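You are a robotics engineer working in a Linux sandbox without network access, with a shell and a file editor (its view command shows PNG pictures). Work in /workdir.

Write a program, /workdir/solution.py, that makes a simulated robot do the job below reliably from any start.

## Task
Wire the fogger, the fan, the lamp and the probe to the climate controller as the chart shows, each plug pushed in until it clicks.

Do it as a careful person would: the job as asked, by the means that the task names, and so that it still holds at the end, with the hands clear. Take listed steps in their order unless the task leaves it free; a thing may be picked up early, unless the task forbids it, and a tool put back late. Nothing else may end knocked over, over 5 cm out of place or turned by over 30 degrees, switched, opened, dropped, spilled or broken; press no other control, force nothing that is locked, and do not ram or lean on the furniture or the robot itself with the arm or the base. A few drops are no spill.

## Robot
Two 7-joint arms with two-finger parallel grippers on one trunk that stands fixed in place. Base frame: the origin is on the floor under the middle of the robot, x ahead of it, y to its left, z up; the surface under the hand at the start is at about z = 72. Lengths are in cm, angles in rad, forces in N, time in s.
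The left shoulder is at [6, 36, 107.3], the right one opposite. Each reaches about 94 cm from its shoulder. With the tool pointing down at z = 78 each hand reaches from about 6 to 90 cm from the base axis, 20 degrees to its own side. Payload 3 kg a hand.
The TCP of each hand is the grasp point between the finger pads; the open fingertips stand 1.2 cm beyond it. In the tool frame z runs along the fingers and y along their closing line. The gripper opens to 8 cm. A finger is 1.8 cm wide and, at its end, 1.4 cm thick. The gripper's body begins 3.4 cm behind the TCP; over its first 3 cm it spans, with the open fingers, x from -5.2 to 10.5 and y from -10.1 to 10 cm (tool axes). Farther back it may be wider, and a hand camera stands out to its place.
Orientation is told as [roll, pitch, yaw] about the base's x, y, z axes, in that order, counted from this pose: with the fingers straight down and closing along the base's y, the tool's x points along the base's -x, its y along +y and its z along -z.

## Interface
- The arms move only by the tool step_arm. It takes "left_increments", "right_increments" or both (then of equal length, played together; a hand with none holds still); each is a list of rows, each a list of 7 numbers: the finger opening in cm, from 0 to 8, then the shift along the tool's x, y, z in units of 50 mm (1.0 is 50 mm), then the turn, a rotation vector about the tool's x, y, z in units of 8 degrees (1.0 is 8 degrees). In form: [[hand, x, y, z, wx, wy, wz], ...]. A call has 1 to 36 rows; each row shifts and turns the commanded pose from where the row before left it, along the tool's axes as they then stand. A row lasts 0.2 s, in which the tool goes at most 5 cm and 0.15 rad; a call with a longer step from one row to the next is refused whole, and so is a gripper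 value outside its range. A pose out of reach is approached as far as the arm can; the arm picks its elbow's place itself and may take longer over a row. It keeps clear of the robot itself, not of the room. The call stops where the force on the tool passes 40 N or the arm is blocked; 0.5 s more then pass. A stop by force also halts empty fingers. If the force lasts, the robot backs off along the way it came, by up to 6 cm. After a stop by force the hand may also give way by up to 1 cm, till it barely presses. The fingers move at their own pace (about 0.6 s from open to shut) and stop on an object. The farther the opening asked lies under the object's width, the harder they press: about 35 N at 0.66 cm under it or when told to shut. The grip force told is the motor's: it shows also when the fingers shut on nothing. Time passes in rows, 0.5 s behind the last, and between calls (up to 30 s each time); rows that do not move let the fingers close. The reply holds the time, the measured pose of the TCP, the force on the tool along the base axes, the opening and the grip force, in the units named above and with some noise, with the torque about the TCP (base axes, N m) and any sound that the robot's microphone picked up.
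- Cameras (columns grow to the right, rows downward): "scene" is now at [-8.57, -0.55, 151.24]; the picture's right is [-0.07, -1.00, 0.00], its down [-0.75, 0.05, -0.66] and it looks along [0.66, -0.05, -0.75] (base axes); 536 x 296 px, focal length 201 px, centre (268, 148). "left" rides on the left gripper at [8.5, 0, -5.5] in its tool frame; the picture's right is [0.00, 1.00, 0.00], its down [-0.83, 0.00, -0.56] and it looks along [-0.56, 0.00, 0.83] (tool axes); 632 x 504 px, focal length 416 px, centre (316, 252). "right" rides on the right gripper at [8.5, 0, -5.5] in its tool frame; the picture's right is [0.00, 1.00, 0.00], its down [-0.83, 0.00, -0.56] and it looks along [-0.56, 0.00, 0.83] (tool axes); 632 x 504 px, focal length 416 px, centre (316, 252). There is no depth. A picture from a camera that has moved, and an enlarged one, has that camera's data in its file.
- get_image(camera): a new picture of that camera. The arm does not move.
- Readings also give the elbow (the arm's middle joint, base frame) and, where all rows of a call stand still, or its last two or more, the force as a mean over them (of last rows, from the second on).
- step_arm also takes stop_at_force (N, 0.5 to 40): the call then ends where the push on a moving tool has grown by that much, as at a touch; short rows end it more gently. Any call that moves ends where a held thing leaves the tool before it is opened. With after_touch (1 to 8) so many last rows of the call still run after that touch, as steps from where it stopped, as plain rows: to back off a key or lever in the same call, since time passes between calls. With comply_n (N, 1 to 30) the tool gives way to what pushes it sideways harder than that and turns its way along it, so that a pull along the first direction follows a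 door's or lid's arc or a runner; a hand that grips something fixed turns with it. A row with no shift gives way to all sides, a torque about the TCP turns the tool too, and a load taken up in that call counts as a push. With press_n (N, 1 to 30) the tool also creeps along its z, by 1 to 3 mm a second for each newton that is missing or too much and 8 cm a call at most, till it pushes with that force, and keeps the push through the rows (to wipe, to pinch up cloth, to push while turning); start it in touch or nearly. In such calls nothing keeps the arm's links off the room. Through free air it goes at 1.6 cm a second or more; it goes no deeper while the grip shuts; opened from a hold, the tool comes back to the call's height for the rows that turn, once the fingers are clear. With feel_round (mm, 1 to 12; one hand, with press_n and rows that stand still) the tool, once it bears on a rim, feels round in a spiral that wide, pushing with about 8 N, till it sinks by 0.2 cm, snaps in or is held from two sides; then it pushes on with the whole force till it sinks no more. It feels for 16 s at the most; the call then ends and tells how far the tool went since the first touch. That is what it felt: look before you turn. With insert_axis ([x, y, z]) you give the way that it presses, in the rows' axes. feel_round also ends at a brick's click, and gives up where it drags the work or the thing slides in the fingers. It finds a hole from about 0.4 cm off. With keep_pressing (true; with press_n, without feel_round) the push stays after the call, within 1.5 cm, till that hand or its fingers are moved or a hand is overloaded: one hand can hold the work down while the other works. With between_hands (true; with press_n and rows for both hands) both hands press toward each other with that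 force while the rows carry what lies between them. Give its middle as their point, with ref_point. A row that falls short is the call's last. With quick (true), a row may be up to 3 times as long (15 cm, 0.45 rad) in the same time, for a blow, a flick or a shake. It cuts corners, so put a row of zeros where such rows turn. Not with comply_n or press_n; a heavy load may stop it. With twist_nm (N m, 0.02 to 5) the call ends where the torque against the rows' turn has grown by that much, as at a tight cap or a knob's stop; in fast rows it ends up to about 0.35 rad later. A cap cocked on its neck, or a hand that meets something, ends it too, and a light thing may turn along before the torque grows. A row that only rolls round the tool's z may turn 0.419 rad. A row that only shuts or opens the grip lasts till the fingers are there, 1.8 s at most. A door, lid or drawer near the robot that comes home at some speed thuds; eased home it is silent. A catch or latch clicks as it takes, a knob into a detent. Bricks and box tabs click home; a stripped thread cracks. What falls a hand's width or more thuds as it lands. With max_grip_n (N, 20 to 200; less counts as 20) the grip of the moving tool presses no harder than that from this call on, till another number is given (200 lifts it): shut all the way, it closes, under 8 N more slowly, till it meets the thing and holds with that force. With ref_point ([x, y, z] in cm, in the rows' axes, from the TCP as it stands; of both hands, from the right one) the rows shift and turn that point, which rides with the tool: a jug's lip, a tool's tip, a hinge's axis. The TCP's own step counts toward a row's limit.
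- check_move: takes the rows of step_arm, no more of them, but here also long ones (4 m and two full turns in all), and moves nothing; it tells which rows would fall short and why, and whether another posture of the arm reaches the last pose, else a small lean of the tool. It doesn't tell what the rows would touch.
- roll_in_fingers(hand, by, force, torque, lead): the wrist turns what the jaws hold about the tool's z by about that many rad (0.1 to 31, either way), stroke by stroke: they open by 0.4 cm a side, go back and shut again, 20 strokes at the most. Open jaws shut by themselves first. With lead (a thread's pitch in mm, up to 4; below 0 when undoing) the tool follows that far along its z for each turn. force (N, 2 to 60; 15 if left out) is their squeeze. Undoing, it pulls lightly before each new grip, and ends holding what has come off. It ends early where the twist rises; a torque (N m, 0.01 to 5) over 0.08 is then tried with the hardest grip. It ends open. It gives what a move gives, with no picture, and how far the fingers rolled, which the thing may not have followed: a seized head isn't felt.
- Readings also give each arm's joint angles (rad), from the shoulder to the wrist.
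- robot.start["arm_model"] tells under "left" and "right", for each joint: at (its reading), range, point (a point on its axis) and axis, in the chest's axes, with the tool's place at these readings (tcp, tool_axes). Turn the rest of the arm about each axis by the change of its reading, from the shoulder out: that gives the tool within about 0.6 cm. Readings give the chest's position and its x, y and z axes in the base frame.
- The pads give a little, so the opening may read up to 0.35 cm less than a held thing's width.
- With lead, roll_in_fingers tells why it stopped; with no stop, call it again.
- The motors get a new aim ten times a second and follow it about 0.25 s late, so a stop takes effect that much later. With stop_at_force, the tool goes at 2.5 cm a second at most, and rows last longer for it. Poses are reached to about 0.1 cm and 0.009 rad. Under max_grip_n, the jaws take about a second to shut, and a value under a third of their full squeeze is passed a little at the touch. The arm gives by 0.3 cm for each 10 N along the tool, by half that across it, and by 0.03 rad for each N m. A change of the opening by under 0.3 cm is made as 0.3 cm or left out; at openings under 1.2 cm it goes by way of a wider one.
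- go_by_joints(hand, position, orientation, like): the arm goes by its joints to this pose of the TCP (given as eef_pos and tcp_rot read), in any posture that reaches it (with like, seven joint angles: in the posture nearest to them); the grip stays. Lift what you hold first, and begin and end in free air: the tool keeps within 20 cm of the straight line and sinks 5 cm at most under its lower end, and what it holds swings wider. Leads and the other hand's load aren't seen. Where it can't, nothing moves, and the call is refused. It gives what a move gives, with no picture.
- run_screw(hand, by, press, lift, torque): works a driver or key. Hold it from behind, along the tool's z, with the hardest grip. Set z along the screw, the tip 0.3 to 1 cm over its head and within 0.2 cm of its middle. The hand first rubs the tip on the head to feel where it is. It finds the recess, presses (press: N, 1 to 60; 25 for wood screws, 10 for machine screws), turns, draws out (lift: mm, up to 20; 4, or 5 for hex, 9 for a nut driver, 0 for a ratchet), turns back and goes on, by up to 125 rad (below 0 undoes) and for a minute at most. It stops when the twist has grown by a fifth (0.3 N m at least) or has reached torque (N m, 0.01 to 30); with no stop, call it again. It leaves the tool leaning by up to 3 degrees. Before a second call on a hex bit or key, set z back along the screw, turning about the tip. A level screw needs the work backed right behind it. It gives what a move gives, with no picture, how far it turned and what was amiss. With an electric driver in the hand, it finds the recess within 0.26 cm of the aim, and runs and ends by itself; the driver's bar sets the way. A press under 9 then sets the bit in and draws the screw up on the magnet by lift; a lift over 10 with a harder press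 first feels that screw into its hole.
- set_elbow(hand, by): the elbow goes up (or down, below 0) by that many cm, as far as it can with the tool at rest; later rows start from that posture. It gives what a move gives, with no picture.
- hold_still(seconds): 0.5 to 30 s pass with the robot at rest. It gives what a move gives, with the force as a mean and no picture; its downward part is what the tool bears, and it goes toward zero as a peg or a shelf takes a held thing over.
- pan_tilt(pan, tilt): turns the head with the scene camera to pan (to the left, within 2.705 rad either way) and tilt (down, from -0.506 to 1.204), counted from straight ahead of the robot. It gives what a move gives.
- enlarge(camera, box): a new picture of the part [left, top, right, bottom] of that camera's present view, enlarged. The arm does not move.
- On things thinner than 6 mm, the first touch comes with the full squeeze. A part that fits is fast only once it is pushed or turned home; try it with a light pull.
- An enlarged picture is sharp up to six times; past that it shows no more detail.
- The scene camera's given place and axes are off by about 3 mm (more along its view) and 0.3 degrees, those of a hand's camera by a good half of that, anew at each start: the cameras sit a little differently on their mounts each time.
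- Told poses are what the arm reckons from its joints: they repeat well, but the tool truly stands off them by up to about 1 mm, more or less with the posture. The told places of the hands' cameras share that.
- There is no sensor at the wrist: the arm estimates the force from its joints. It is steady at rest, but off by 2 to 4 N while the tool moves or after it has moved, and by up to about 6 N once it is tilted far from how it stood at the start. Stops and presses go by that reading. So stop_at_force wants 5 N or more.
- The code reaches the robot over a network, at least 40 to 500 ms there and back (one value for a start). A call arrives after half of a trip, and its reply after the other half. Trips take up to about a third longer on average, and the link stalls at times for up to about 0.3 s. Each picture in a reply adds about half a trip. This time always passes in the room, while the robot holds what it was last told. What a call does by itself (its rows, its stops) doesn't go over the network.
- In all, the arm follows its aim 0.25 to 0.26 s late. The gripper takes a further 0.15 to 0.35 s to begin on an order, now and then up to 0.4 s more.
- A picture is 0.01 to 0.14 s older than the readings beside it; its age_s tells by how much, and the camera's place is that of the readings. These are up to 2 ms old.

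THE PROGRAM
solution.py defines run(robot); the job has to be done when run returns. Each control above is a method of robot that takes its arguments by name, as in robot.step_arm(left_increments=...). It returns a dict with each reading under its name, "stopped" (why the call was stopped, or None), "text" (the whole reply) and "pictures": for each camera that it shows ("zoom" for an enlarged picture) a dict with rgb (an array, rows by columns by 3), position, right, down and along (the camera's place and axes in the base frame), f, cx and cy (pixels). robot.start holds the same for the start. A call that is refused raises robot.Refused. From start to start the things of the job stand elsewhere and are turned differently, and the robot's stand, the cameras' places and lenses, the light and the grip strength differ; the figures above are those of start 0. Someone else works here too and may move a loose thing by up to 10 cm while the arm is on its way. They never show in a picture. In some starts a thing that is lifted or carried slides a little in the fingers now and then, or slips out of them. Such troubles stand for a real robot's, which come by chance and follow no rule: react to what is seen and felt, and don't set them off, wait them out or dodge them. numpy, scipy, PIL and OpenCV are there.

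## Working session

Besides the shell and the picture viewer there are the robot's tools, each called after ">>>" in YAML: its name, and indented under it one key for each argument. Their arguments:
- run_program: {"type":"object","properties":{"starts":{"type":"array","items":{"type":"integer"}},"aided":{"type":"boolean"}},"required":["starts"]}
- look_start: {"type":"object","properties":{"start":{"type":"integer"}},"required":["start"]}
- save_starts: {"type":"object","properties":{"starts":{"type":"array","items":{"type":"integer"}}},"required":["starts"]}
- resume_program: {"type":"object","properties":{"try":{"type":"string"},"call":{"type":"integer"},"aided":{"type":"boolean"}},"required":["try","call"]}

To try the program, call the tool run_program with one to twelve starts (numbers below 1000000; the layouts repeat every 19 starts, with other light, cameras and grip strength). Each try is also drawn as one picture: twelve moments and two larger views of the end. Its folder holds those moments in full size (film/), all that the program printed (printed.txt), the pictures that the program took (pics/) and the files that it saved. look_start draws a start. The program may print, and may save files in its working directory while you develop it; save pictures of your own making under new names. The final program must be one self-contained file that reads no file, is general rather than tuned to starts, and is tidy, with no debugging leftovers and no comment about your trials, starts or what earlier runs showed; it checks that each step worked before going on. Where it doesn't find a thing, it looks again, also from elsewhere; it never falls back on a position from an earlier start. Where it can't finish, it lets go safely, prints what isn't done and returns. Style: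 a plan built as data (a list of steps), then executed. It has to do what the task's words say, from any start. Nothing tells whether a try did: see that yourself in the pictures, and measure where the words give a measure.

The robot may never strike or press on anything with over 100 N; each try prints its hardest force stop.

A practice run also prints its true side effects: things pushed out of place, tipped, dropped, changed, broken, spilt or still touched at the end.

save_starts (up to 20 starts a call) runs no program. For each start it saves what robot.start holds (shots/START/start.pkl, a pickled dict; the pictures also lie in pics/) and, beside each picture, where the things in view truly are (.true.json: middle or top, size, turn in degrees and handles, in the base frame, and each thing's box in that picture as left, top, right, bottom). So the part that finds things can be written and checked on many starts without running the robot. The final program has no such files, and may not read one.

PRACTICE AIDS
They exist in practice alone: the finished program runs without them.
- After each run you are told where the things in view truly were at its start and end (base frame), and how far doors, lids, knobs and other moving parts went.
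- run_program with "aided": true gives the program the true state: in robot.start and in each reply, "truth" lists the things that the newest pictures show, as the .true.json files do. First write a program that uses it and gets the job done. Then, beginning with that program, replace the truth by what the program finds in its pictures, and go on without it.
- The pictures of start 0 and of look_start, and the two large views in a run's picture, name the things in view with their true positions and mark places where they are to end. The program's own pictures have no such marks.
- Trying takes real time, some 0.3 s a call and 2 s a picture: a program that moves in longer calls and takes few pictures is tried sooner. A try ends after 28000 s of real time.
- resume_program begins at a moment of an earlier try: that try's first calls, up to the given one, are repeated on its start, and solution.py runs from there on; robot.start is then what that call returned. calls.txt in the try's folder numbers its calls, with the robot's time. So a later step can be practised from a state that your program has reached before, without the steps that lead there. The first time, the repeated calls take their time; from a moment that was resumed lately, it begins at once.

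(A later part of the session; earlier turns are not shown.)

```bash
cd /workdir && sed -n 420,800p dev/main.py
```

```text
    """Height maps of what stands and lies on the table, to keep the hand clear of it."""
    CELL = 0.1
    CORNER = np.array([-48.0, -100.0])
    SHAPE = (730, 1550)

    def __init__(self, plugs=(), cords=None, seated=()):
        self.plugs, self.cords = list(plugs), cords or {}
        self.fixed = np.zeros(self.SHAPE, np.float32)
        for x0, x1, y0, y1, height in SOLIDS:
            (i0, j0), (i1, j1) = self.cells(np.array([[x0 - 0.45, y0 - 0.6], [x1 + 0.6, y1 + 0.6]]))
            self.fixed[i0:i1, j0:j1] = np.maximum(self.fixed[i0:i1, j0:j1], height + 0.2)
        for end in seated:
            self.draw(self.fixed, end.home, 0.4)
        self.things = self.fixed.copy()
        for plug in self.plugs:
            self.draw(self.things, plug, 0.25)

    @classmethod
    def cells(cls, points):
        return np.clip(np.round((points[..., :2] - cls.CORNER) / cls.CELL), 0, np.array(cls.SHAPE) - 1).astype(int)

    @classmethod
    def places(cls, mask):
        return np.argwhere(mask) * cls.CELL + cls.CORNER

    @classmethod
    def cords_in(cls, view):
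        """For each colour, the cells in which it is seen."""
        rows, columns = np.indices(cls.SHAPE) * cls.CELL + cls.CORNER[:, None, None]
        pixels = view.project(np.dstack([rows, columns, np.full(cls.SHAPE, CORD_HEIGHT / 2)])).astype(np.float32)
        return {colour: (cv2.remap(mask.astype(np.uint8), pixels, None, cv2.INTER_NEAREST) > 0) & (rows < 4)
                for colour, mask in view.masks.items()}

    @classmethod
    def draw(cls, heights, plug, margin):
        nose = HALF_LENGTH + PIN_LENGTH[plug.colour]
        for rear, front, radius in ((SLEEVE_END, 0, SLEEVE_RADIUS), (0, nose, 0.25),
                                    (-HALF_LENGTH, HALF_LENGTH, HALF_WIDTH)):
            corners = [plug.along(x) + y * (radius + margin) * ahead(plug.heading + 90)
                       for x, y in ((rear - margin, -1), (rear - margin, 1), (front + margin, 1), (front + margin, -1))]
            layer = np.zeros_like(heights)
            cv2.fillConvexPoly(layer, cls.cells(np.array(corners))[:, ::-1].astype(np.int32),
                               float(plug.middle[2] + radius))
            np.maximum(heights, layer, out=heights)

    @classmethod
    def clearance(cls, heights, pose, points):
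        """How far points of the tool stay above the map."""
        points = pose[:3] + points @ tool_axes(pose).T
        return (points[:, 2] - heights[tuple(cls.cells(points).T)]).min()

    def admits(self, pose, opening, heights=None):
        heights = self.things if heights is None else heights
        return (self.clearance(heights, pose, PALM) > 0
                and self.clearance(heights, pose, finger_points(opening)) > -0.02)

    def foreign_distance(self, colour):
        """For each cell, the distance to the nearest lead of another colour."""
        taken = np.any([mask for name, mask in self.cords.items() if name != colour], axis=0)
        return cv2.distanceTransform((~taken).astype(np.uint8), cv2.DIST_L2, 3) * self.CELL


@dataclass
class Grasp:
    pose: np.ndarray
    opening: float
    straight: bool
    skew: float
    cost: float


def tips_at(spot, heading, tilt, lift):
    """The hand with the lowest edge of its fingertips `lift` above a spot on the table."""
    lead = 1.2 * np.sin(np.radians(tilt)) - 0.9 * np.cos(np.radians(tilt)) if tilt > 25 else 0.0
    return np.r_[spot[:2] - lead * ahead(heading)[:2], tip_depth(tilt) + lift, heading, 0.0, tilt]


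def grasps(table, plug, hand):
    """Ways to take a lying plug, best first.  Only straight ones are fit for plugging it in."""
    side, distance = SIDE[hand], table.foreign_distance(plug.colour)
    options = [(True, PLUGGING_TILT, skew, 0, back) for skew in (0, 8, -8, 15, -15) for back in (0.75, 0.55)]
    options += [(False, tilt, skew, flip, back) for tilt, flip, back in product((45, 20, 0), (0, 180), (0, 0.4, -0.4))
                for skew in (0, 15, -15, 25, -25, 35, -35, 45, -45, 55, -55, 65, -65)]
    found = []
    for straight, tilt, skew, flip, back in options:
        outward = 100 + wrap(side * (plug.heading + skew + flip) - 100)
        if not (0 <= outward <= 170 if tilt > 25 else -20 <= outward <= 215):
            continue
        low = tips_at(plug.along(-back), side * outward, tilt, 0.12)
        if table.clearance(table.things, low, PALM) <= 0:
            continue
        opening = next((width for width in (2.5, 3.2, 4.0, 4.8, 5.6, 6.4)
                        if width > 2.2 + abs(skew) / 25 and table.admits(low, width)), None)
        if opening is None:
            continue
        jaws = low[:3] + block((-0.9, 0.9), (-opening / 2 - 1.4, opening / 2 + 1.4), (1.0, 1.2), 0.2) @ tool_axes(low).T
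        jaws = jaws[jaws[:, 2] < CORD_HEIGHT + 0.1]
        crowded = distance[tuple(table.cells(jaws).T)].min() < 0.25
        cost = abs(skew) / 15 + 4 * (not straight) + 2 * bool(flip) + 1.5 * crowded + (45 - tilt) / 45
        cost += abs(back - 0.75 * straight)
        found.append(Grasp(shifted(low, UP * 0.38 * crowded), opening, straight, abs(skew), cost))
    return sorted(found, key=lambda grasp: grasp.cost)


def rakes(table, plug, roll_at):
    """Poses from which shut fingertips can draw the plug or its cord away from the faces."""
    cord = Table.places(table.cords[plug.colour])
    cord = cord[(np.linalg.norm(cord - plug.middle[:2], axis=1) < 35) & (cord[:, 0] < 0)]
    found = []
    for y in plug.middle[1] + np.arange(-30, 30, 0.5):
        lane = cord[np.abs(cord[:, 1] - y) < 1.6]
        if len(lane) < 40:
            continue
        distance = abs(y - plug.along(-1.6)[1])
        on_plug = distance < 1.3
        x = max(plug.middle[0], plug.along(-HALF_LENGTH)[0]) + HALF_WIDTH if on_plug else lane[:, 0].max()
        for gap in (0.9, 0.6, 0.35):
            lift = max(0.55, 1.45 - gap) if on_plug else 0.05
            roll = roll_at(np.array([x, y, 0]))
            pose = np.array([x + gap - 0.2, y, tip_depth(45) + lift + 1.4 * abs(np.sin(np.radians(roll))), 0, roll, 45])
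            if table.admits(pose, 0, table.fixed if on_plug else None):
                found.append((distance + 3 * (0.9 - gap), pose, 4.0 if on_plug else min(9.0, 4.5 + distance / 3)))
                break
    return [option[1:] for option in sorted(found, key=lambda option: option[0])]


def sweeps(table, plug, colour, hand, inward):
    """Strokes (from, to) with which shut fingertips can push another lead's cord off the plug."""
    cord, own = Table.places(table.cords[colour]), Table.places(table.cords[plug.colour])[::5]
    distance = np.linalg.norm(cord - plug.middle[:2], axis=1)
    if not (distance < 4).any():
        return []
    crossing = cord[distance < distance.min() + 0.5].mean(0) - plug.middle[:2]
    spots = np.unique(np.round(cord[(3.5 < distance) & (distance < 8)]), axis=0)
    found = []
    for spot in spots:
        piece = cord[np.linalg.norm(cord - spot, axis=1) < 1.5]
        spot, normal = piece.mean(0), np.linalg.eigh(np.cov(piece.T) if len(piece) > 2 else np.eye(2))[1][:, 0]
        for way, (outward, tilt) in product((normal, -normal), ((90, 20), (90, 0), (50, 45), (15, 45), (130, 20))):
            start, stop = (tips_at(spot + reach * way, SIDE[hand] * outward, tilt, 0.08) for reach in (-2.4, 2.6))
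            if all(table.admits(pose, 0) for pose in [start, *between(start, stop, 0.7)]):
                in_lane = len(own) and segment_distance(own, spot - 2.4 * way, spot + 3.5 * way).min() < 1.8
                cost = np.linalg.norm(spot - plug.middle[:2]) + 4 * in_lane - 2 * crossing @ way + tilt / 45
                found.append((cost - (way[0] if inward else -way[0]), start, stop))
    return [option[1:] for option in sorted(found, key=lambda option: option[0])]


def segment_distance(points, start, end):
    way = end - start
    share = np.clip(((points - start) * way).sum(-1) / ((way * way).sum(-1) + 1e-9), 0, 1)
    return np.linalg.norm(points - start - share[..., None] * way, axis=-1)


def free_places(table, plug, hand, tether):
    """Spots in the open to lay a plug down, best first; tether is (anchor, length) or None."""
    side = SIDE[hand]
    span = (-4, 26) if hand == "left" else (-70, -36)
    spots = np.array([(x, y) for x, y in product(range(-28, -10), range(*span)) if x < -15 or y > 9], float)
    if tether:
        spots = spots[np.linalg.norm(spots - tether[0], axis=1) < tether[1]]
    distance = table.foreign_distance(plug.colour)
    room = np.min([distance[tuple(table.cells(spots + [0, side * y]).T)] for y in (-1.5, 0, 2)], axis=0)
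    cost = 0.15 * np.linalg.norm(spots - plug.middle[:2], axis=1) + 3 * np.clip(3.2 - room, 0, None)
    cord = np.vstack([Table.places(table.cords[plug.colour]), plug.middle[:2]])
    trail = cord[np.abs(np.linalg.norm(cord - plug.middle[:2], axis=1) - 22).argmin()]
    for other in table.plugs:
        if other.colour != plug.colour:
            cost += 2 * np.clip(3.5 - segment_distance(other.middle[:2], spots, trail), 0, None)
            cost += np.clip(4.5 - segment_distance(other.middle[:2], spots - [0, side * 8], spots + [0, side * 8]), 0, None)
    return spots[np.argsort(cost)]


# -------------------------------------------------------------------------------------- robot

class Rig:
    """The robot's arms and hand cameras, in the bench frame."""

    def __init__(self, robot):
        self.robot, self.state = robot, robot.start
        self.origin, self.axes = np.array([0.0, 0.0, TABLE_Z]), np.eye(3)
        self.headings = {hand: 180.0 * side for hand, side in SIDE.items()}
        self.openings = {hand: 8.0 for hand in SIDE}
        self.bench_known = False

    def set_bench(self, origin, heading):
        self.origin, self.axes = np.r_[origin, TABLE_Z], turn(heading)
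        self.bench_known = True

    def call(self, name, **arguments):
        try:
            reply = getattr(self.robot, name)(**arguments)
        except self.robot.Refused as refusal:
            raise Setback(f"{name} was refused: {refusal}")
        if "left_eef_pos" in reply:
            self.state = reply
            for hand in SIDE:
                self.headings[hand] = self.pose(hand)[3]
        return reply

    def step(self, hand, rows, **options):
        return self.call("step_arm", **{hand + "_increments": rows}, **options)

    def pose(self, hand):
        axes = self.axes.T @ Rotation.from_euler("xyz", self.state[hand + "_tcp_rot"]).as_matrix() @ turn(180)
        return np.r_[(self.state[hand + "_eef_pos"] - self.origin) @ self.axes, angles(axes, self.headings[hand])]

    def is_at(self, hand, pose, distance=1.0, angle=5.0):
        miss = self.pose(hand) - pose
        return np.linalg.norm(miss[:3]) < distance and np.abs(miss[3:]).max() < angle

    def width(self, hand):
        return self.state[hand + "_gripper_width"]

    def joints(self, hand):
        return np.array(self.state[hand + "_joint angles"])

    def in_base(self, point):
        return self.origin + self.axes @ point

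    def rows(self, hand, poses):
        rows, last = [], self.pose(hand)
        for pose in poses:
            axes = tool_axes(last)
            twist = Rotation.from_matrix(axes.T @ tool_axes(pose)).as_rotvec(degrees=True)
            rows.append(np.r_[self.openings[hand], (pose[:3] - last[:3]) @ axes / 5, twist / 8].tolist())
            last = pose
        return rows

    def route(self, hand, waypoints, step, swing=6.5):
        waypoints = [self.pose(hand), *waypoints]
        return [pose for start, end in zip(waypoints, waypoints[1:]) for pose in between(start, end, step, swing)]

    def can_reach(self, hand, *waypoints):
        rows = self.rows(hand, self.route(hand, waypoints, 10.0, 25.0))
        return "every row is in reach" in self.call("check_move", **{hand + "_increments": rows[:36]})["text"]

    def move(self, hand, *waypoints, step=3.0, touch=None):
        """Go through the waypoints.  With touch (N), stop at that force and return True."""
        poses = self.route(hand, waypoints, step)
        options = {"stop_at_force": touch} if touch else {}
        while poses:
            room = self.elbow_room(hand)
            wary = hand == "right" and (room < 26 or any(abs(pose[3]) < 40 for pose in poses[:16]))
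            count = 4 if wary and room < 50 else 8 if wary else 16
            part, poses = poses[:count], poses[count:]
            reply = self.step(hand, self.rows(hand, part), **options)
            if not reply["stopped"] and not self.is_at(hand, part[-1]):
                reply = self.step(hand, self.rows(hand, self.route(hand, part[-1:], step)[:36]), **options)
            if reply["stopped"]:
                if touch and "as much as was asked" in reply["stopped"]:
                    return True
                raise Setback(f"the {hand} arm was stopped: {reply['stopped']}")
            if not self.is_at(hand, part[-1]):
                raise Setback(f"the {hand} arm fell short of its pose")
            if self.elbow_room(hand) < min(16, room - 0.5):
                self.call("set_elbow", hand=hand, by=5)
                raise Setback(f"the {hand} elbow came near the wall")
        return False

    def settle(self, hand, pose):
        if not self.is_at(hand, pose, 0.1, 0.8):
            self.move(hand, pose)

    def go_by_joints(self, hand, pose, like):
        axes = self.axes @ turn(*pose[3:]) @ turn(180)
        self.headings[hand] = pose[3]
        self.call("go_by_joints", hand=hand, position=self.in_base(pose[:3]).tolist(),
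                  orientation=Rotation.from_matrix(axes).as_euler("xyz").tolist(), like=like.tolist())

    def elbow_room(self, hand):
        if not self.bench_known:
            return np.inf
        return (self.state[hand + "_elbow"] - self.origin) @ self.axes[:, 1] - SIDE_WALL_Y

    def grip(self, hand, opening):
        self.openings[hand] = opening
        self.step(hand, [[opening, 0, 0, 0, 0, 0, 0]] * 2)

    def feel_in(self, hand, force, spiral):
        """Push the held plug ahead, feeling round for the hole (spiral in mm).  True if it clicks."""
        way = ahead(0) @ tool_axes(self.pose(hand))
        return clicked(self.step(hand, [[0] * 7] * 10, press_n=force, insert_axis=way.tolist(), feel_round=spiral))

    def rock_in(self, hand, force, pivot, heading, tilt):
        """Push the held plug ahead while turning it about a pivot.  True if it clicks."""
        pose = self.pose(hand)
        axes = tool_axes(pose)
        twist = Rotation.from_matrix(axes.T @ turn(heading, pose[4], tilt) @ FLIP).as_rotvec(degrees=True)
        count = int(np.linalg.norm(twist) / 1.2) + 1
        rows = [[0, 0, 0, 0, *(twist / count / 8).tolist()]] * count + [[0] * 7] * 3
        return clicked(self.step(hand, rows, press_n=force, insert_axis=(ahead(0) @ axes).tolist(),
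                                 ref_point=((pivot - pose[:3]) @ axes).tolist()))

    def ease(self, hand):
        """Take back a push that lasts, so that the hand stays where it is when the fingers open."""
        force = np.array(self.state[hand + "_force"]) @ self.axes @ tool_axes(self.pose(hand))
        if np.linalg.norm(force) > 8:
            self.step(hand, [np.r_[self.openings[hand], 0.85 * force * ARM_GIVE / 5 / 2, 0, 0, 0].tolist()] * 2)

    def look(self, hand):
        return View(self.call("get_image", camera=hand)["pictures"][hand], self.origin, self.axes)

    def look_at(self, hand, view, point, radius):
        """An enlarged picture around a point, from where the view was taken."""
        height, width = view.rgb.shape[:2]
        half = np.array([width / height, 1]) * np.clip(radius * view.scale(point), height / 12, height / 2)
        centre = np.clip(view.project(point), half, [width, height] - half)
        box = [int(round(edge)) for edge in np.r_[centre - half, centre + half]]
        return View(self.call("enlarge", camera=hand, box=box)["pictures"]["zoom"], self.origin, self.axes)


def clicked(reply):
    heard = [line for line in reply["text"].splitlines() if line.startswith("heard")]
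    return any(sound in line for line in heard for sound in ("snap", "click"))


# ---------------------------------------------------------------------------------------- job

class Job:
    def __init__(self, robot):
        self.rig = Rig(robot)
        self.ends = [End(colour, hand, socket, np.array([0.0, SOCKET_Y[socket], SOCKET_Z]))
                     for colour, port, device in CHART
                     for hand, socket in (("left", port), ("right", device)) if socket]
        self.held = {hand: None for hand in SIDE}
        self.postures = {}
        self.table = Table()

    def plan(self):
        steps = [(self.find_bench,)]
        for colour, _, device in CHART:
            steps += [(self.make_room, hand) for hand in SIDE if device]
            steps += [(self.connect, end) for end in self.ends if end.colour == colour]
        return steps + [(self.inspect,)]

    @property
    def seated(self):
        return [end for end in self.ends if end.seated]

    # -- looking

    def find_bench(self):
        """Find the row of sockets, which fixes the bench frame."""
        rig, rings = self.rig, []
        for x, y, z in ((50, 0, 26), (44, 0, 32), (48, 10, 30), (48, -10, 30)):
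            for hand, middle in (("left", 24), ("right", -30)):
                rig.move(hand, np.array([x, middle + y, z, 180 * SIDE[hand], 0, -10]))
                rings += socket_rings(rig.look(hand))
            row = fit_row(rings)
            if row:
                rig.set_bench(*row)
                for hand in ("right", "left"):
                    self.travel(hand, PARKED[hand])
                    self.postures[hand] = rig.joints(hand)
                return
        raise Setback("the sockets were not found")

    def overlook(self, hand, shift=(0, 0, 0)):
        """Park the other hand and look down on this hand's half of the table."""
        for other in SIDE:
            if other != hand and not self.rig.is_at(other, PARKED[other]):
                self.rig.move(other, PARKED[other], step=4.0)
        self.rig.openings[hand] = 8.0
        self.rig.move(hand, shifted(LOOKOUT[hand], shift), step=4.0)
        return self.rig.look(hand)

    def survey(self, hand, shift=(0, 0, 0)):
        view = self.overlook(hand, shift)
        plugs = [plug for colour in view.masks for plug in lying_plugs(view, colour)
                 if not any(end.colour == colour and np.linalg.norm(
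                     view.at_height(view.project(end.home.middle), HALF_WIDTH) - plug.middle) < 2.5
                            for end in self.seated)]
        self.table = Table(plugs, Table.cords_in(view), self.seated)
        return view

    def on_table(self, end):
        side = SIDE[end.hand]
        plugs = [plug for plug in self.table.plugs if plug.colour == end.colour]
        best = max((plug.quality for plug in plugs), default=0)
        return max((plug for plug in plugs if plug.quality > 0.6 * best),
                   key=lambda plug: side * plug.middle[1], default=None)
```

```bash
cd /workdir && sed -n 800,1216p dev/main.py
```

```text
                   key=lambda plug: side * plug.middle[1], default=None)

    def locate(self, end):
        """The plug, lying on the table or hanging in its socket."""
        side = SIDE[end.hand]
        for x, y, z in ((0, 0, 0), (6, -6, -8), (-5, 12, 0), (-10, -6, 0), (7, 6, -10), (0, -12, 4)):
            view = self.survey(end.hand, (x, side * y, z))
            plug = plug_at_socket(view, end) or self.on_table(end)
            if plug:
                return plug
        raise Setback(f"{end} is not to be seen")

    def measure_held(self, hand, view):
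        """Renew the pose of the held plug in the tool's axes, and return the plug as it is seen."""
        rig = self.rig
        if rig.width(hand) < 0.9:
            raise Setback("the plug has slipped out")
        pose = rig.pose(hand)
        guess = self.held[hand].carried(pose[:3], tool_axes(pose))
        plug = held_plug(rig.look_at(hand, view, guess.middle, 2.7), guess)
        if plug.quality < 0.4:
            raise Setback("the plug is not to be seen in the fingers")
        self.held[hand] = plug.relative(pose[:3], tool_axes(pose))
        return plug

    def is_home(self, end, view):
        """Whether the plug sits against its socket's face."""
        plug = plug_at_socket(self.rig.look_at(end.hand, view, end.home.middle, 3.5), end)
        return plug is not None and plug.middle[0] > end.home.middle[0] - 0.55

    # -- moving

    def way_to(self, hand, goal):
        """Waypoints of the lowest way to a pose that is clear of the devices and within reach."""
        rig, start = self.rig, self.rig.pose(hand)
        opening = rig.width(hand) if self.held[hand] else rig.openings[hand]
        routes = [[goal]]
        for rise, back in ((0, 4), (0, 8), (6, 0), (6, 6), (14, 0), (20, 0)):
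            z = max(start[2], goal[2], min(start[2], goal[2]) + rise)
            routes.append([np.r_[min(pose[0], max(start[0], goal[0]) - back), pose[1], z, pose[3:]]
                           for pose in (start, goal)] + [goal])
        for route in routes:
            poses = rig.route(hand, route, 0.8, 3.0)[1:]
            if all(self.table.admits(pose, opening, self.table.fixed) for pose in poses) and rig.can_reach(hand, *route):
                return route
        raise Setback(f"there is no clear way for the {hand} hand")

    def travel(self, hand, goal):
        self.rig.move(hand, *self.way_to(hand, goal))

    def carry(self, end, goal):
        """Take the held plug to a pose; if a cord holds it back, return the way it came."""
        rig, hand = self.rig, end.hand
        route = self.way_to(hand, goal)
        poses = [rig.pose(hand), *rig.route(hand, route, 2.0)]
        if rig.move(hand, *route, step=1.8, touch=SNAG_FORCE):
            passed = np.abs(np.array(poses) - rig.pose(hand)).sum(1).argmin()
            rig.move(hand, *poses[max(passed - 1, 0)::-1], step=2.1)
            end.snagged = True
            raise Setback(f"a cord holds back {end}")

    def withdraw(self, hand):
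        """Take the empty hand up to its lookout and the arm back to its first posture."""
        rig = self.rig
        pose = rig.pose(hand)
        if pose[2] < 9:
            rig.move(hand, shifted(pose, UP * (9 - pose[2])), step=1.5)
        self.travel(hand, LOOKOUT[hand])
        self.unwind(hand)

    def unwind(self, hand):
        if abs(self.rig.joints(hand)[2] - self.postures[hand][2]) > 0.3:
            self.rig.go_by_joints(hand, LOOKOUT[hand], self.postures[hand])

    def recover(self, hand):
        """Lay down whatever the hand holds and clear it, as far as each step can be done."""
        for step in (self.check_hold, self.back_off, self.lower, self.release, self.disengage, self.withdraw, self.escape):
            try:
                step(hand)
            except Setback as setback:
                print("While recovering:", setback)

    def check_hold(self, hand):
        if self.held[hand]:
            self.rig.grip(hand, 0.0)
            if self.rig.width(hand) < 0.9:
                self.release(hand)

    def back_off(self, hand):
        pose = self.rig.pose(hand)
        if self.held[hand] and abs(pose[3]) < 25 and pose[0] > -9 and pose[2] > 3.5:
            self.rig.move(hand, shifted(pose, [-9 - pose[0], 0, 0]), step=1.0, touch=SNAG_FORCE)

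    def lower(self, hand):
        pose = self.rig.pose(hand)
        if self.held[hand]:
            low = np.r_[pose[:2], tip_depth(pose[5]) + 0.3, pose[3], 0, pose[5]]
            if self.table.admits(low, self.rig.width(hand) + 1.2, self.table.fixed):
                self.rig.move(hand, low, step=1.0, touch=6)

    def release(self, hand):
        if self.held[hand]:
            self.held[hand] = None
            self.rig.grip(hand, min(8.0, max(self.rig.width(hand), 1.4) + 1.2))

    def disengage(self, hand):
        """Rise from the table gently, opening wider wherever something hangs on the fingers."""
        rig = self.rig
        for _ in range(4):
            pose = rig.pose(hand)
            if pose[2] > 13 or not rig.move(hand, shifted(pose, UP * (14 - pose[2])), step=1.0, touch=7):
                return
            rig.move(hand, shifted(rig.pose(hand), -UP), step=1.0, touch=7)
            rig.grip(hand, min(8.0, rig.width(hand) + 2))

    def escape(self, hand):
        """Where no planned way led to the lookout, go straight up and then by the joints."""
        rig, pose = self.rig, self.rig.pose(hand)
        if not rig.is_at(hand, LOOKOUT[hand]):
            if pose[2] < 22:
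                rig.move(hand, np.r_[min(pose[0], -12), pose[1], 22, pose[3:]], step=1.5)
            rig.go_by_joints(hand, LOOKOUT[hand], self.postures[hand])

    def rolls(self, hand, point):
        """Rolls that keep the wrist off its stop and the elbow in, for a hand that faces the row."""
        side = SIDE[hand]
        out = side * self.rig.in_base(point)[1]
        return side * np.array((0, 8) if out < 22 else (15, 8, 0) if out < 43 else (0, -8, 8, -15))

    # -- handling plugs

    def pick(self, end, plug, grasp):
        """Take a lying plug and lift it, unless a cord has to be swept off it first."""
        rig, hand = self.rig, end.hand
        rig.openings[hand] = grasp.opening
        self.travel(hand, shifted(grasp.pose, UP * 7))
        view = rig.look(hand)
        seen = min(lying_plugs(view, end.colour), default=None,
                   key=lambda other: np.linalg.norm(other.middle - plug.middle))
        if seen is None or np.linalg.norm(seen.middle - plug.middle) > 1.0 or abs(wrap(seen.heading - plug.heading)) > 20:
            raise Setback(f"{end} is no longer where it was")
        across = lead_across(view, seen, SLEEVE_END, 1.5 if end.snagged else 0.45)
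        if across and end.sweeps_left and self.sweep(end, seen, across):
            return
        pose = shifted(grasp.pose, (seen.middle - plug.middle) * [1, 1, 0])
        pose[3] += np.clip(wrap(seen.heading - plug.heading), -5, 5) * grasp.straight
        if rig.move(hand, shifted(pose, UP * 3), pose, step=0.5, touch=6) and rig.pose(hand)[2] > pose[2] + 0.5:
            end.snagged = True
            raise Setback(f"the fingers met something beside {end}")
        pose = rig.pose(hand)
        self.held[hand] = seen.relative(pose[:3], tool_axes(pose))
        rig.grip(hand, 0.0)
        if rig.width(hand) < 1.6:
            along = np.sign(seen.axes[:, 0] @ ahead(pose[3])) * ahead(pose[3])
            middle = pose[:3] * [1, 1, 0] + along * ((seen.middle - pose[:3]) @ along) + UP * HALF_WIDTH
            aligned = Plug(end.colour, middle, turn(np.degrees(np.arctan2(along[1], along[0]))))
            self.held[hand] = aligned.relative(pose[:3], tool_axes(pose))
        if not 1.0 < rig.width(hand) < 4.3:
            raise Setback(f"the fingers missed {end}")
        if (grasp.straight and rig.width(hand) > 1.6) or rig.move(hand, shifted(pose, UP * 4.5), touch=SNAG_FORCE):
            end.snagged = True
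            raise Setback(f"a cord is caught with {end}")
        view = rig.look(hand)
        if lead_across(view, self.measure_held(hand, view), -1.1, 0.45) and end.sweeps_left:
            end.snagged, end.sweeps_left = True, end.sweeps_left - 1
            raise Setback(f"a cord runs over {end} between the fingers")

    def fit_to_plug_in(self, hand):
        """Whether the plug sits squarely in the fingers and stands out far enough."""
        plug = self.held[hand].carried(np.zeros(3), turn(0, 0, PLUGGING_TILT) @ FLIP)
        skew, _, tilt = angles(plug.axes)
        return (self.rig.width(hand) < 1.55 and abs(skew) < 7 and abs(tilt) < 8
                and 1.85 < plug.along(HALF_LENGTH)[0] < 3.4 and plug.middle[2] > -1.75)

    def tether(self, end):
        """The point that the lead's other end is fixed to and how far the plug may go from it."""
        others = [other for other in self.ends if other.colour == end.colour and other is not end]
        if not others:
            return PROBE_OUTLET, PROBE_TETHER
        if others[0].seated:
            y = SOCKET_Y[others[0].socket]
            return np.array([-4.0, y]), abs(y - SOCKET_Y[end.socket]) + 6
        return None

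    def lay_down(self, end, plug):
        """Lay the held plug in the open, in line with its cord, and let go."""
        rig, hand, side, tether = self.rig, end.hand, SIDE[end.hand], self.tether(end)
        pose = rig.pose(hand)
        held = self.held[hand].carried(np.zeros(3), tool_axes(pose))
        opening = min(8.0, rig.width(hand) + 1.3)
        rest = Table([other for other in self.table.plugs if other is not plug], None, self.seated)
        for spot, bend in product(free_places(self.table, plug, hand, tether)[:200], (0, 20, 40)):
            x, y = spot - tether[0] if tether else (0, side)
            swing = wrap(np.degrees(np.arctan2(y, x)) - side * bend - held.heading)
            heading = side * np.clip(100 + wrap(side * (pose[3] + swing) - 100), 20, 165 if pose[5] > 25 else 210)
            laid = held.carried(np.zeros(3), turn(heading - pose[3]))
            goal = np.r_[spot - laid.middle[:2], max(HALF_WIDTH - laid.middle[2], tip_depth(pose[5]) + 0.1),
                         heading, 0, pose[5]]
            regrasps = [tips_at(spot + [1.2, 0], laid.heading + skew, PLUGGING_TILT, 0.12) for skew in (-10, 0, 10)]
            if rest.admits(goal, opening) and all(rest.admits(regrasp, 2.5, rest.fixed) for regrasp in regrasps) \
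                    and rig.can_reach(hand, shifted(goal, UP * 4), goal):
                break
        else:
            raise Setback(f"there is no room to lay down {end}")
        self.carry(end, shifted(goal, UP * 4))
        rig.move(hand, shifted(goal, UP * 1.2), step=1.0)
        rig.move(hand, goal, step=0.5, touch=6)
        self.held[hand] = None
        rig.grip(hand, opening)
        self.withdraw(hand)

    def rake(self, end, plug):
        """Draw a plug away from the faces with shut fingertips.  False if no stroke is to be had."""
        rig, hand = self.rig, end.hand
        for pose, pull in rakes(self.table, plug, lambda point: self.rolls(hand, point)[0])[:12]:
            above, drawn = shifted(pose, UP * 3), shifted(pose, [-pull, 0, 0])
            if rig.can_reach(hand, shifted(above, [-4, 0, 3]), above, pose, drawn):
                break
        else:
            return False
        end.rakes_done += 1
        rig.openings[hand] = 0.0
        self.travel(hand, shifted(above, [-2, 0, 0]))
        rig.move(hand, above, step=0.5, touch=6)
        pose[0] = min(pose[0], rig.pose(hand)[0])
        rig.move(hand, pose, step=0.5, touch=5)
        pose = rig.pose(hand)
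        rig.move(hand, shifted(pose, [-pull, 0, 0]), step=0.5, touch=SNAG_FORCE)
        self.withdraw(hand)
        return True

    def sweep(self, end, plug, colour):
        """Push another lead's cord off the plug.  False if no stroke is to be had."""
        rig, hand = self.rig, end.hand
        plugged = any(other.colour == colour for other in self.seated)
        for start, stop in sweeps(self.table, plug, colour, hand, inward=plugged)[:12]:
            if rig.can_reach(hand, shifted(start, UP * 7), start, stop):
                end.snagged, end.sweeps_left = False, end.sweeps_left - 1
                rig.openings[hand] = 0.0
                self.travel(hand, shifted(start, UP * 7))
                rig.move(hand, start, step=0.5, touch=5)
                rig.move(hand, np.r_[stop[:2], rig.pose(hand)[2], stop[3:]], step=0.5, touch=7)
                self.withdraw(hand)
                return True
        return False

    def best_grasp(self, end, plug):
        for grasp in grasps(self.table, plug, end.hand)[:10]:
            if self.rig.can_reach(end.hand, shifted(grasp.pose, UP * 7), grasp.pose):
                return grasp
        return None

    def get_hold(self, end, plug):
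        """Take the plug, or else make it easier to take.  True if it is held."""
        grasp = self.best_grasp(end, plug)
        awkward = grasp is None or (grasp.skew > 50 and end.rakes_done < 2)
        if awkward and self.rake(end, plug):
            return False
        if grasp is None:
            raise Setback(f"{end} cannot be got at")
        self.pick(end, plug, grasp)
        return self.held[end.hand] is not None

    def in_the_way(self, end, plug):
        """Whether the leads that go in before this plug would cover it or bar the hand from it."""
        earlier = self.ends[:self.ends.index(end)]
        for colour in {other.colour for other in earlier if not other.seated} - {end.colour}:
            ys = [SOCKET_Y[other.socket] for other in earlier if other.colour == colour]
            if plug.middle[0] > -14.5 and min(ys) - 4 < plug.middle[1] < max(ys) + 4:
                return True
        later = Table([plug], self.table.cords, earlier)
        return not any(grasp.cost < 7 for grasp in grasps(later, plug, end.hand))

    def make_room(self, hand):
        """Move the plugs that lie close to the devices into the open, the outermost first."""
        tries = {end: 4 for end in self.ends if end.hand == hand and not end.seated}
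        for _ in range(14):
            if any(tries.values()):
                self.attempt(hand, self.move_next_out, hand, tries)

    def move_next_out(self, hand, tries):
        self.survey(hand)
        lying = [(end, self.on_table(end)) for end in tries if tries[end]]
        lying = [(end, plug) for end, plug in lying if plug and self.in_the_way(end, plug)]
        if not lying:
            return tries.clear()
        end, plug = min(lying, key=lambda pair: pair[1].middle[0])
        tries[end] -= 1
        if self.get_hold(end, plug):
            self.lay_down(end, plug)

    def plugging_pose(self, end, gap, roll):
        """The hand's pose that puts the held pin in line with the socket, its tip a gap before it."""
        held = self.held[end.hand]
        skew, _, tilt = angles(turn(0, 0, PLUGGING_TILT) @ FLIP @ held.axes)
        pose = np.array([0, 0, 0, -skew, roll, PLUGGING_TILT + np.clip(NOSE_UP - tilt, -3, 6)])
        return shifted(pose, end.mouth - [gap, 0, 0] - tool_axes(pose) @ held.tip)

    def choose_roll(self, end):
        """The pin is round, so the hand may roll about it."""
        for roll in self.rolls(end.hand, end.mouth):
            stand, near, home = (self.plugging_pose(end, gap, roll) for gap in (4.0, 0.5, -1.5))
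            if self.rig.can_reach(end.hand, shifted(stand, UP * 2), near, home):
                return roll
        raise Setback(f"the {end.socket} socket is out of reach")

    def plug_in(self, end, plug):
        """Carry the held plug to its socket and push it in till it clicks."""
        rig, hand = self.rig, end.hand
        roll = self.choose_roll(end)
        for spiral in (3, 6):
            stand = shifted(self.plugging_pose(end, 4.0, roll), UP * 2)
            self.carry(end, stand)
            view = rig.look(hand)
            ring, quality = fit_ring(rig.look_at(hand, view, end.mouth, 1.8), end.mouth)
            if quality > 0.5 and np.linalg.norm(ring - [0, SOCKET_Y[end.socket], SOCKET_Z]) < 1.5:
                end.mouth = ring
            self.measure_held(hand, view)
            if not self.fit_to_plug_in(hand):
                break
            near = self.plugging_pose(end, 0.45, roll)
            rig.move(hand, shifted(near, [-1, 0, 0]), near, step=1.0)
            rig.settle(hand, near)
            if rig.feel_in(hand, 25, spiral) or (rig.pose(hand)[0] > near[0] + 0.65 and self.work_in(end, near)):
                end.clicked = True
                return self.let_go(end)
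            rig.move(hand, shifted(rig.pose(hand), [-3, 0, 0]), step=0.7)
        self.lay_down(end, plug)

    def work_in(self, end, pose, swing=5.5):
        """Free a pin that binds in its socket by rocking it about the pose under a firm push."""
        click = any(self.rig.rock_in(end.hand, 30, end.mouth, pose[3] + heading * swing, pose[5] + tilt * swing)
                    for heading, tilt in ((0, 0), (0, 1), (0, -1), (0.55, 0), (-0.55, 0)))
        self.rig.ease(end.hand)
        return click

    def let_go(self, end):
        """Leave a plug that is pushed in, and see that it stays."""
        rig, hand = self.rig, end.hand
        self.held[hand], end.seated = None, True
        rig.grip(hand, 2.6)
        pose = rig.pose(hand)
        rig.move(hand, shifted(pose, [-1, 0, 2.5]), shifted(pose, [-4.5, 0, 7]), step=1.3)
        end.seated = self.is_home(end, rig.look(hand)) and end.clicked
        self.withdraw(hand)

    def push_home(self, end, plug):
        """Take a plug that hangs in its socket and push it the rest of the way."""
        rig, hand = self.rig, end.hand
        pose = tips_at(plug.along(-0.75), 0, PLUGGING_TILT, plug.middle[2] - HALF_WIDTH + 0.12)
        roll = turn(0, self.rolls(hand, end.mouth)[0])
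        pose = np.r_[plug.middle + roll @ (pose[:3] - plug.middle), angles(roll @ turn(*pose[3:]))]
        rig.openings[hand] = 2.8
        self.travel(hand, shifted(pose, [-3, 0, 6]))
        rig.move(hand, shifted(pose, [-0.5, 0, 2]), step=1.0)
        rig.move(hand, pose, step=0.5, touch=6)
        self.held[hand] = plug.relative(pose[:3], tool_axes(pose))
        rig.grip(hand, 0.0)
        if rig.width(hand) < 1.0:
            raise Setback(f"the fingers missed {end}")
        end.clicked = self.work_in(end, pose, swing=1.5 if end.clicked else 5.5) or end.clicked
        if end.clicked:
            pose = rig.pose(hand)
            end.mouth[0] = min(end.mouth[0], self.held[hand].carried(pose[:3], tool_axes(pose)).along(HALF_LENGTH)[0])
        self.let_go(end)

    def connect(self, end):
        for _ in range(12):
            if not end.seated:
                self.attempt(end.hand, self.try_connecting, end)

    def try_connecting(self, end):
        plug = self.locate(end)
        if plug.middle[2] > SOCKET_Z / 2:
            return self.push_home(end, plug)
        end.clicked = False
        if self.get_hold(end, plug):
            (self.plug_in if self.fit_to_plug_in(end.hand) else self.lay_down)(end, plug)

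    def inspect(self):
        """Look at every plug once more and put back any that has come out."""
        for rounds_left in (2, 1, 0):
            for hand in SIDE:
                self.attempt(hand, self.check_sockets, hand)
            if len(self.seated) == len(self.ends) or not rounds_left:
                return
            for end in self.ends:
                self.connect(end)

    def check_sockets(self, hand):
        unseen = [end for end in self.seated if end.hand == hand]
        for x, y, z in ((8, 0, -8), (5, -3, -5)):
            if unseen:
                y += np.mean([end.mouth[1] for end in unseen]) - LOOKOUT[hand][1]
                view = self.overlook(hand, (x, y, z))
                unseen = [end for end in unseen if not self.is_home(end, view)]
        for end in unseen:
            end.seated = False

    def attempt(self, hand, action, *arguments):
        try:
            action(*arguments)
        except Setback as setback:
            print("Trying again:", setback)
            self.recover(hand)


def run(robot):
    job = Job(robot)
    try:
        for step, *arguments in job.plan():
            step(*arguments)
    except Setback as setback:
        print("Giving up:", setback)
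    for end in job.ends:
        if not end.seated:
            print(f"Not done: {end} is not plugged in.")
```

```bash
cd /workdir && grep -B14 -A10 "!! the left arm" runs/017_start2004/trace.txt | cut -c1-260; cat dev/wrap.py
```

```text
  24   43.9     survey left
  25   45.5         . step l 1  [-17 -2 36.02 90.09 0.09 34.32] F [-0.2, -0.5, -0.4] w 7.95 j [0.2 -0.2 0.2 2.3 -0.5 1.4 -0.9] el 110 
  26   45.5         . get_image {'camera': 'left'}
  26   45.5       Plug(blue [-6.24 6.68 0.7] [96.87 -0 0] q0.91) TRUE-est [0.04 -0.01 0] yaw 97.0 tilt 90
  26   45.5       Plug(red [-18.87 22.2 0.7] [80.04 0 -0] q0.97) TRUE-est [0.06 0.06 0] yaw 79.0 tilt 90
  26   45.5       Plug(green [-9.42 9.59 0.7] [68.83 -0 0] q0.85) TRUE-est [0.22 0.28 0] yaw 70.0 tilt 90
  26   45.5       Plug(yellow [-17.59 4.96 0.7] [89.8 -0 0] q1.00) TRUE-est [0.1 -0 0] yaw 90.0 tilt 90
  26   45.5     best_grasp blue/left Plug(blue [-6.24 6.68 0.7] [96.87 -0 0] q0.91)
  27   45.5       -> Grasp([-6.28 7.08 1.7 141.87 0 0] open 4.8 straight False cost 9.9)
  27   45.5     pick blue/left Plug(blue [-6.24 6.68 0.7] [96.87 -0 0] q0.91) Grasp([-6.28 7.08 1.7 141.87 0 0] open 4.8 straight False cost 9.9)
  29   51.3         . step l 14  [-6.13 6.94 8.67 141.54 0.11 -0.11] F [-0.6, 0.0, 0.5] w 4.75 j [-0 0.4 0 2.3 -0 0.4 -0.6] el 112 
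  30   51.3         . get_image {'camera': 'left'}
  30   51.3       lead_across View Plug(blue [-6.13 6.4 0.7] [96.9 -0 0] q0.67) -2.65 0.45
  31   55.4         . step l 14 {'stop_at_force': 6} [-6.23 6.73 2.76 142.05 -0.29 -0.4] F [-1.7, -0.8, -1.8] w 4.75 j [-0 0.6 0 2.3 -0.1 0.3 -0.6] el 112 s are from after the stop); the commanded pose is now the measured one
  31   55.4       !! the left arm was stopped: stopped in row 14 (left hand): the force on the tool passed its limit at 40 N (the readings are from after the stop); the commanded pose is now the measured one
  31   55.4     !! the left arm was stopped: stopped in row 14 (left hand): the force on the tool passed its limit at 40 N (the readings are from after the stop); the commanded pose is now the measured one
  31   55.4   recover left
  31   55.4     check_hold left
  31   55.4     back_off left
  31   55.4     lower left
  31   55.4     release left
  31   55.4     disengage left
  32   60.9         . step l 12 {'stop_at_force': 7} [-6.1 6.72 14.12 141.94 0.11 -0.17] F [-1.2, -0.5, -1.0] w 4.75 j [-0 0.3 0.1 2.3 -0 0.5 -0.6] el 112 
  34   65.2       . step l 14  [-16.94 -1.99 35.96 90.07 0.14 34.09] F [-0.6, 0.1, -0.1] w 4.75 j [0.2 -0.2 0.3 2.3 -0.5 1.4 -1] el 110 
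  34   65.2     escape left
  34   65.2   move_next_out left 


# ---- development tracing
LIMIT = 1500
import time as _time, traceback as _tb
_out = open("trace.txt", "w", buffering=1)
_S = {"n": 0, "depth": 0, "truth": [], "t": 0.0, "t0": _time.time(), "job": None, "fmax": 0}
def _f(x):
    if isinstance(x, Plug):
        return f"Plug({x.colour} {_f(x.middle)} {_f(angles(x.axes))} q{x.quality:.2f})"
    if isinstance(x, End): return f"{x.colour}/{x.hand}"
    if isinstance(x, Grasp): return f"Grasp({_f(x.pose)} open {x.opening} straight {x.straight} cost {x.cost:.1f})"
    if isinstance(x, np.ndarray): return "[" + " ".join(f"{v:.2f}".rstrip("0").rstrip(".") for v in x.ravel()[:9]) + "]"
    if isinstance(x, float): return f"{x:.2f}"
    if isinstance(x, (list, tuple)): return "(" + ", ".join(_f(v) for v in x[:8]) + ")"
    if isinstance(x, (View, Table)): return type(x).__name__
    if isinstance(x, dict): return ""
    if callable(x): return getattr(x, "__name__", "fn")
    return str(x)
def _log(*a): print(f"{_S['n']:4d} {_S['t']:6.1f} " + "  " * _S["depth"] + " ".join(str(v) for v in a), file=_out)
def _true(colour, near):
    rig = _S["job"].rig
    best = None
    for t in _S["truth"]:
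        if t["name"] == colour + " plug":
            m = (np.array(t["centre"]) - rig.origin) @ rig.axes
            if best is None or np.linalg.norm(m - near) < np.linalg.norm(best[0] - near): best = (m, t)
    return "" if best is None else f"TRUE-est {_f(best[0] - near)} yaw {wrap(best[1]['yaw'] + 90)} tilt {best[1]['tilt']}"
_call = Rig.call
def _traced_call(self, name, **kw):
    _S["n"] += 1
    if _S["t"] > LIMIT: raise RuntimeError("time limit")
    r = _call(self, name, **kw)
    if "truth" in r and r.get("pictures"): _S["truth"] = r["truth"]
    _S["t"] = r.get("t", _S["t"])
    if "left_eef_pos" in r:
        h = kw.get("hand") or ("left" if "left_increments" in kw else "right")
        heard = [l for l in r["text"].splitlines() if l.startswith("heard")]
        went = [l[l.index("went since"):] for l in r["text"].splitlines() if "went since" in l]
        opts = {k: v for k, v in kw.items() if not k.endswith("increments") and k not in ("insert_axis", "ref_point", "position", "orientation", "like")}
        _log("  .", name[:4], h[0], len(kw.get(h + "_increments", [])), opts or "", _f(self.pose(h)), "F", r[h + "_force"], "w", r[h + "_gripper_width"],
             "j", _f(np.round(r[h + "_joint angles"], 1)), f"el {self.elbow_room(h):.0f}", (r["stopped"] or "")[-70:], *went[:1], *heard)
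    elif name == "check_move" and "every row is in reach" not in r["text"]:
        _log("  . check:", r["text"][:160].replace("\n", " | "))
    elif name in ("get_image", "enlarge"):
        _log("  .", name, kw)
    return r
Rig.call = _traced_call
def _trace(owner, name, after=None):
    fn = getattr(owner, name) if owner else globals()[name]
    def g(*a, **k):
        _log(name, *[_f(v) for v in (a[1:] if owner else a)])
        _S["depth"] += 1
        try:
            r = fn(*a, **k)
            if r is not None and name not in ("measure_held", "survey"): _log("->", _f(r))
            if after: after(r, *a)
            return r
        except Setback as e:
            _log("!!", e); raise
        finally:
            _S["depth"] -= 1
    g.__name__ = name
    setattr(owner, name, g) if owner else globals().__setitem__(name, g)
def _held(r, job, hand, *a):
    pose = job.rig.pose(hand); p = job.held[hand].carried(pose[:3], tool_axes(pose))
    _log("held", _f(p), "rel", _f(job.held[hand].carried(np.zeros(3), turn(0, 0, 45) @ FLIP)), _true(p.colour, p.middle))
def _surv(r, job, *a):
    for p in job.table.plugs: _log(_f(p), _true(p.colour, p.middle))
def _bench(r, job): _log("bench", _f(job.rig.origin), _f(angles(job.rig.axes)))
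_after = {"measure_held": _held, "survey": _surv, "find_bench": _bench}
for _n, _v in list(vars(Job).items()):
    if callable(_v) and not _n.startswith("_") and _n not in ("plan", "lookout", "on_table", "tether", "plugging_pose", "attempt", "travel", "way_to", "get_hold", "fit_to_plug_in", "in_the_way", "locate", "rolls", "overlook", "unwind", "withdraw"):
        _trace(Job, _n, _after.get(_n))
_trace(None, "lead_across"); _trace(None, "fit_ring"); _trace(None, "plug_at_socket")
DROP = 0.4
import random as _random
_carry = Job.carry
def _dropping_carry(self, end, goal):
    rng = _S.setdefault("rng", _random.Random(str(self.rig.robot.start["left_eef_pos"])))
    if abs(goal[3]) < 10 and rng.random() < DROP and _S.setdefault("drops", []).count(end) < 1:
        _S["drops"].append(end)
        share = rng.choice((0.5, 0.8, 1.0, 1.0, 1.2)); start = self.rig.pose(end.hand)
        _carry(self, end, start + (goal - start) * min(share, 1))
        if share > 1: self.rig.move(end.hand, shifted(goal, [3, 0, -2]), step=1.0)
        _log("!! INJECTED DROP", share)
        self.rig.grip(end.hand, 2.4)
        raise Setback("the held thing left the tool (injected)")
    return _carry(self, end, goal)
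Job.carry = _dropping_carry
_init = Job.__init__
def _init2(self, robot): _S["job"] = self; _init(self, robot)
Job.__init__ = _init2
_run = run
def run(robot):
    try:
        _run(robot)
    except Exception:
        _tb.print_exc(); _log(_tb.format_exc())
    print(f"sim {_S['t']:.0f} s, real {_time.time() - _S['t0']:.0f} s, {_S['n']} calls")
```

```bash
cd /workdir && for d in runs/01[5-7]_start*; do n=$(grep -c "feel_round" $d/trace.txt); c=$(grep "feel_round" $d/trace.txt | grep -c heard); w=$(grep -c "work_in" $d/trace.txt); s=$(grep -c "passed its limit" $d/trace.txt); t=$(tail -1 $d/printed.txt); echo "$d feel=$n clicked=$c workin=$w stops=$s | $t"; done; ls runs/017_start2004 runs/017_start2004/pics | head -40
```

```text
runs/015_start10 feel=7 clicked=4 workin=3 stops=1 | sim 408 s, real 610 s, 297 calls
runs/015_start12 feel=7 clicked=5 workin=2 stops=0 | sim 436 s, real 603 s, 282 calls
runs/015_start13 feel=7 clicked=6 workin=1 stops=0 | sim 451 s, real 610 s, 259 calls
runs/015_start5 feel=7 clicked=6 workin=1 stops=0 | sim 506 s, real 722 s, 356 calls
runs/015_start7 feel=7 clicked=7 workin=0 stops=0 | sim 388 s, real 660 s, 282 calls
runs/015_start9 feel=7 clicked=7 workin=0 stops=0 | sim 494 s, real 745 s, 348 calls
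runs/016_start1000 feel=7 clicked=6 workin=1 stops=0 | sim 349 s, real 576 s, 277 calls
runs/016_start1001 feel=7 clicked=5 workin=2 stops=0 | sim 387 s, real 602 s, 263 calls
runs/016_start20 feel=7 clicked=7 workin=0 stops=0 | sim 401 s, real 650 s, 317 calls
runs/016_start22 feel=7 clicked=6 workin=1 stops=0 | sim 391 s, real 614 s, 276 calls
runs/016_start27 feel=7 clicked=7 workin=0 stops=0 | sim 584 s, real 876 s, 393 calls
runs/016_start34 feel=7 clicked=7 workin=0 stops=0 | sim 582 s, real 793 s, 350 calls
runs/016_start35 feel=7 clicked=7 workin=0 stops=0 | sim 654 s, real 872 s, 460 calls
runs/016_start37 feel=7 clicked=6 workin=1 stops=0 | sim 512 s, real 792 s, 388 calls
runs/017_start2001 feel=7 clicked=6 workin=1 stops=0 | sim 698 s, real 967 s, 427 calls
runs/017_start2002 feel=7 clicked=7 workin=0 stops=0 | sim 592 s, real 867 s, 395 calls
runs/017_start2003 feel=7 clicked=6 workin=1 stops=0 | sim 523 s, real 856 s, 397 calls
runs/017_start2004 feel=7 clicked=6 workin=1 stops=2 | sim 847 s, real 1039 s, 478 calls
runs/017_start2004:
calls.txt
film
film.png
pics
printed.txt
solution.py
trace.txt

runs/017_start2004/pics:
000_left.json
000_left.png
000_right.json
000_right.png
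000_scene.json
000_scene.png
002_left.json
002_left.png
005_right.json
005_right.png
015_left.json
015_left.png
033_left.json
033_left.png
038_left.json
038_left.png
046_left.json
046_left.png
051_left.json
051_left.png
059_left.json
059_left.png
064_left.json
064_left.png
069_left.json
069_left.png
070_zoom.json
070_zoom.png
083_left.json
083_left.png
```

```bash
cd /workdir && cat tmp/pics.py tmp/tr.sh; awk 'length > 120 {print FILENAME": "FNR": "length}' dev/main.py; python3 -m pyflakes dev/main.py 2>&1 | head
```

```text
"""usage: pics.py RUN out cols  t1 t2 ... : montage of the pictures taken by the given call numbers (trace numbering)"""
import sys,glob,cv2,numpy as np,os
def files(run):
    calls=[l.split() for l in open(f'/workdir/runs/{run}/calls.txt')]
    nums=[int(c[0]) for c in calls if c[-1] in('get_image','enlarge')]
    F=sorted((f for f in glob.glob(f'/workdir/runs/{run}/pics/*.png') if not os.path.basename(f).startswith('000_')),key=lambda f:int(os.path.basename(f).split('_')[0]))
    return dict(zip(nums,F))
def load(run,n):
    import json
    f=files(run)[n]; d=json.load(open(f[:-4]+'.json')); d['rgb']=cv2.imread(f)[...,::-1]; return d
if __name__=='__main__':
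    run=os.path.basename(glob.glob('/workdir/runs/'+sys.argv[1]+'*')[0]); F=files(run); ns=[int(a) for a in sys.argv[2:]]
    n=1 if len(ns)==1 else 2 if len(ns)<=4 else 3 if len(ns)<=9 else 4; w=min(632,1600//n);h=w*504//632; out=[]
    for k in ns:
        k=min(F,key=lambda m:abs(m-k)); im=cv2.resize(cv2.imread(F[k]),(w,h),interpolation=cv2.INTER_AREA); cv2.putText(im,str(k),(5,20),0,0.6,(0,0,255),2); out.append(im)
    while len(out)%n: out.append(out[0]*0)
    cv2.imwrite('/workdir/tmp/a.png',np.vstack([np.hstack(out[i:i+n]) for i in range(0,len(out),n)]))
#!/bin/sh
# condensed trace: tr.sh RUNPREFIX
for d in /workdir/runs/$1*; do echo "== $d: $(tail -1 $d/printed.txt)"
grep "press_n\|^.\{12\}connect\|^.\{12\}inspect\|-> Grasp\| rake \| sweep \|lay_down\|push_home\|!! \|-> False\|Error\|go_b\|heard\|check:" $d/trace.txt | sed "s/ j \[[^]]*\]//; s/  */ /g; s/'//g; s/ or is held.*went since the first touch//; s/e commanded pose is now the measured one//; s/ -0 / 0 /g; s/press_n: //; s/feel_round/fr/" | uniq | cut -c1-${2:-170}; done
dev/main.py: 331: 121
dev/main.py: 588: 124
dev/main.py: 843: 121
dev/main.py: 876: 123
dev/main.py: 939: 122
python3.13: No module named pyflakes
```

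```bash
cd /workdir && python3 - <<'E'
import cv2,glob,numpy as np
out=[]
for d in sorted(glob.glob('runs/01[67]_start*'))[:12]:
    im=cv2.imread(d+'/pics/000_scene.png'); out.append(im)
cv2.imwrite('tmp/a.png',np.vstack([np.hstack(out[i:i+3]) for i in range(0,12,3)]))
E
```

```text
(no output)
```

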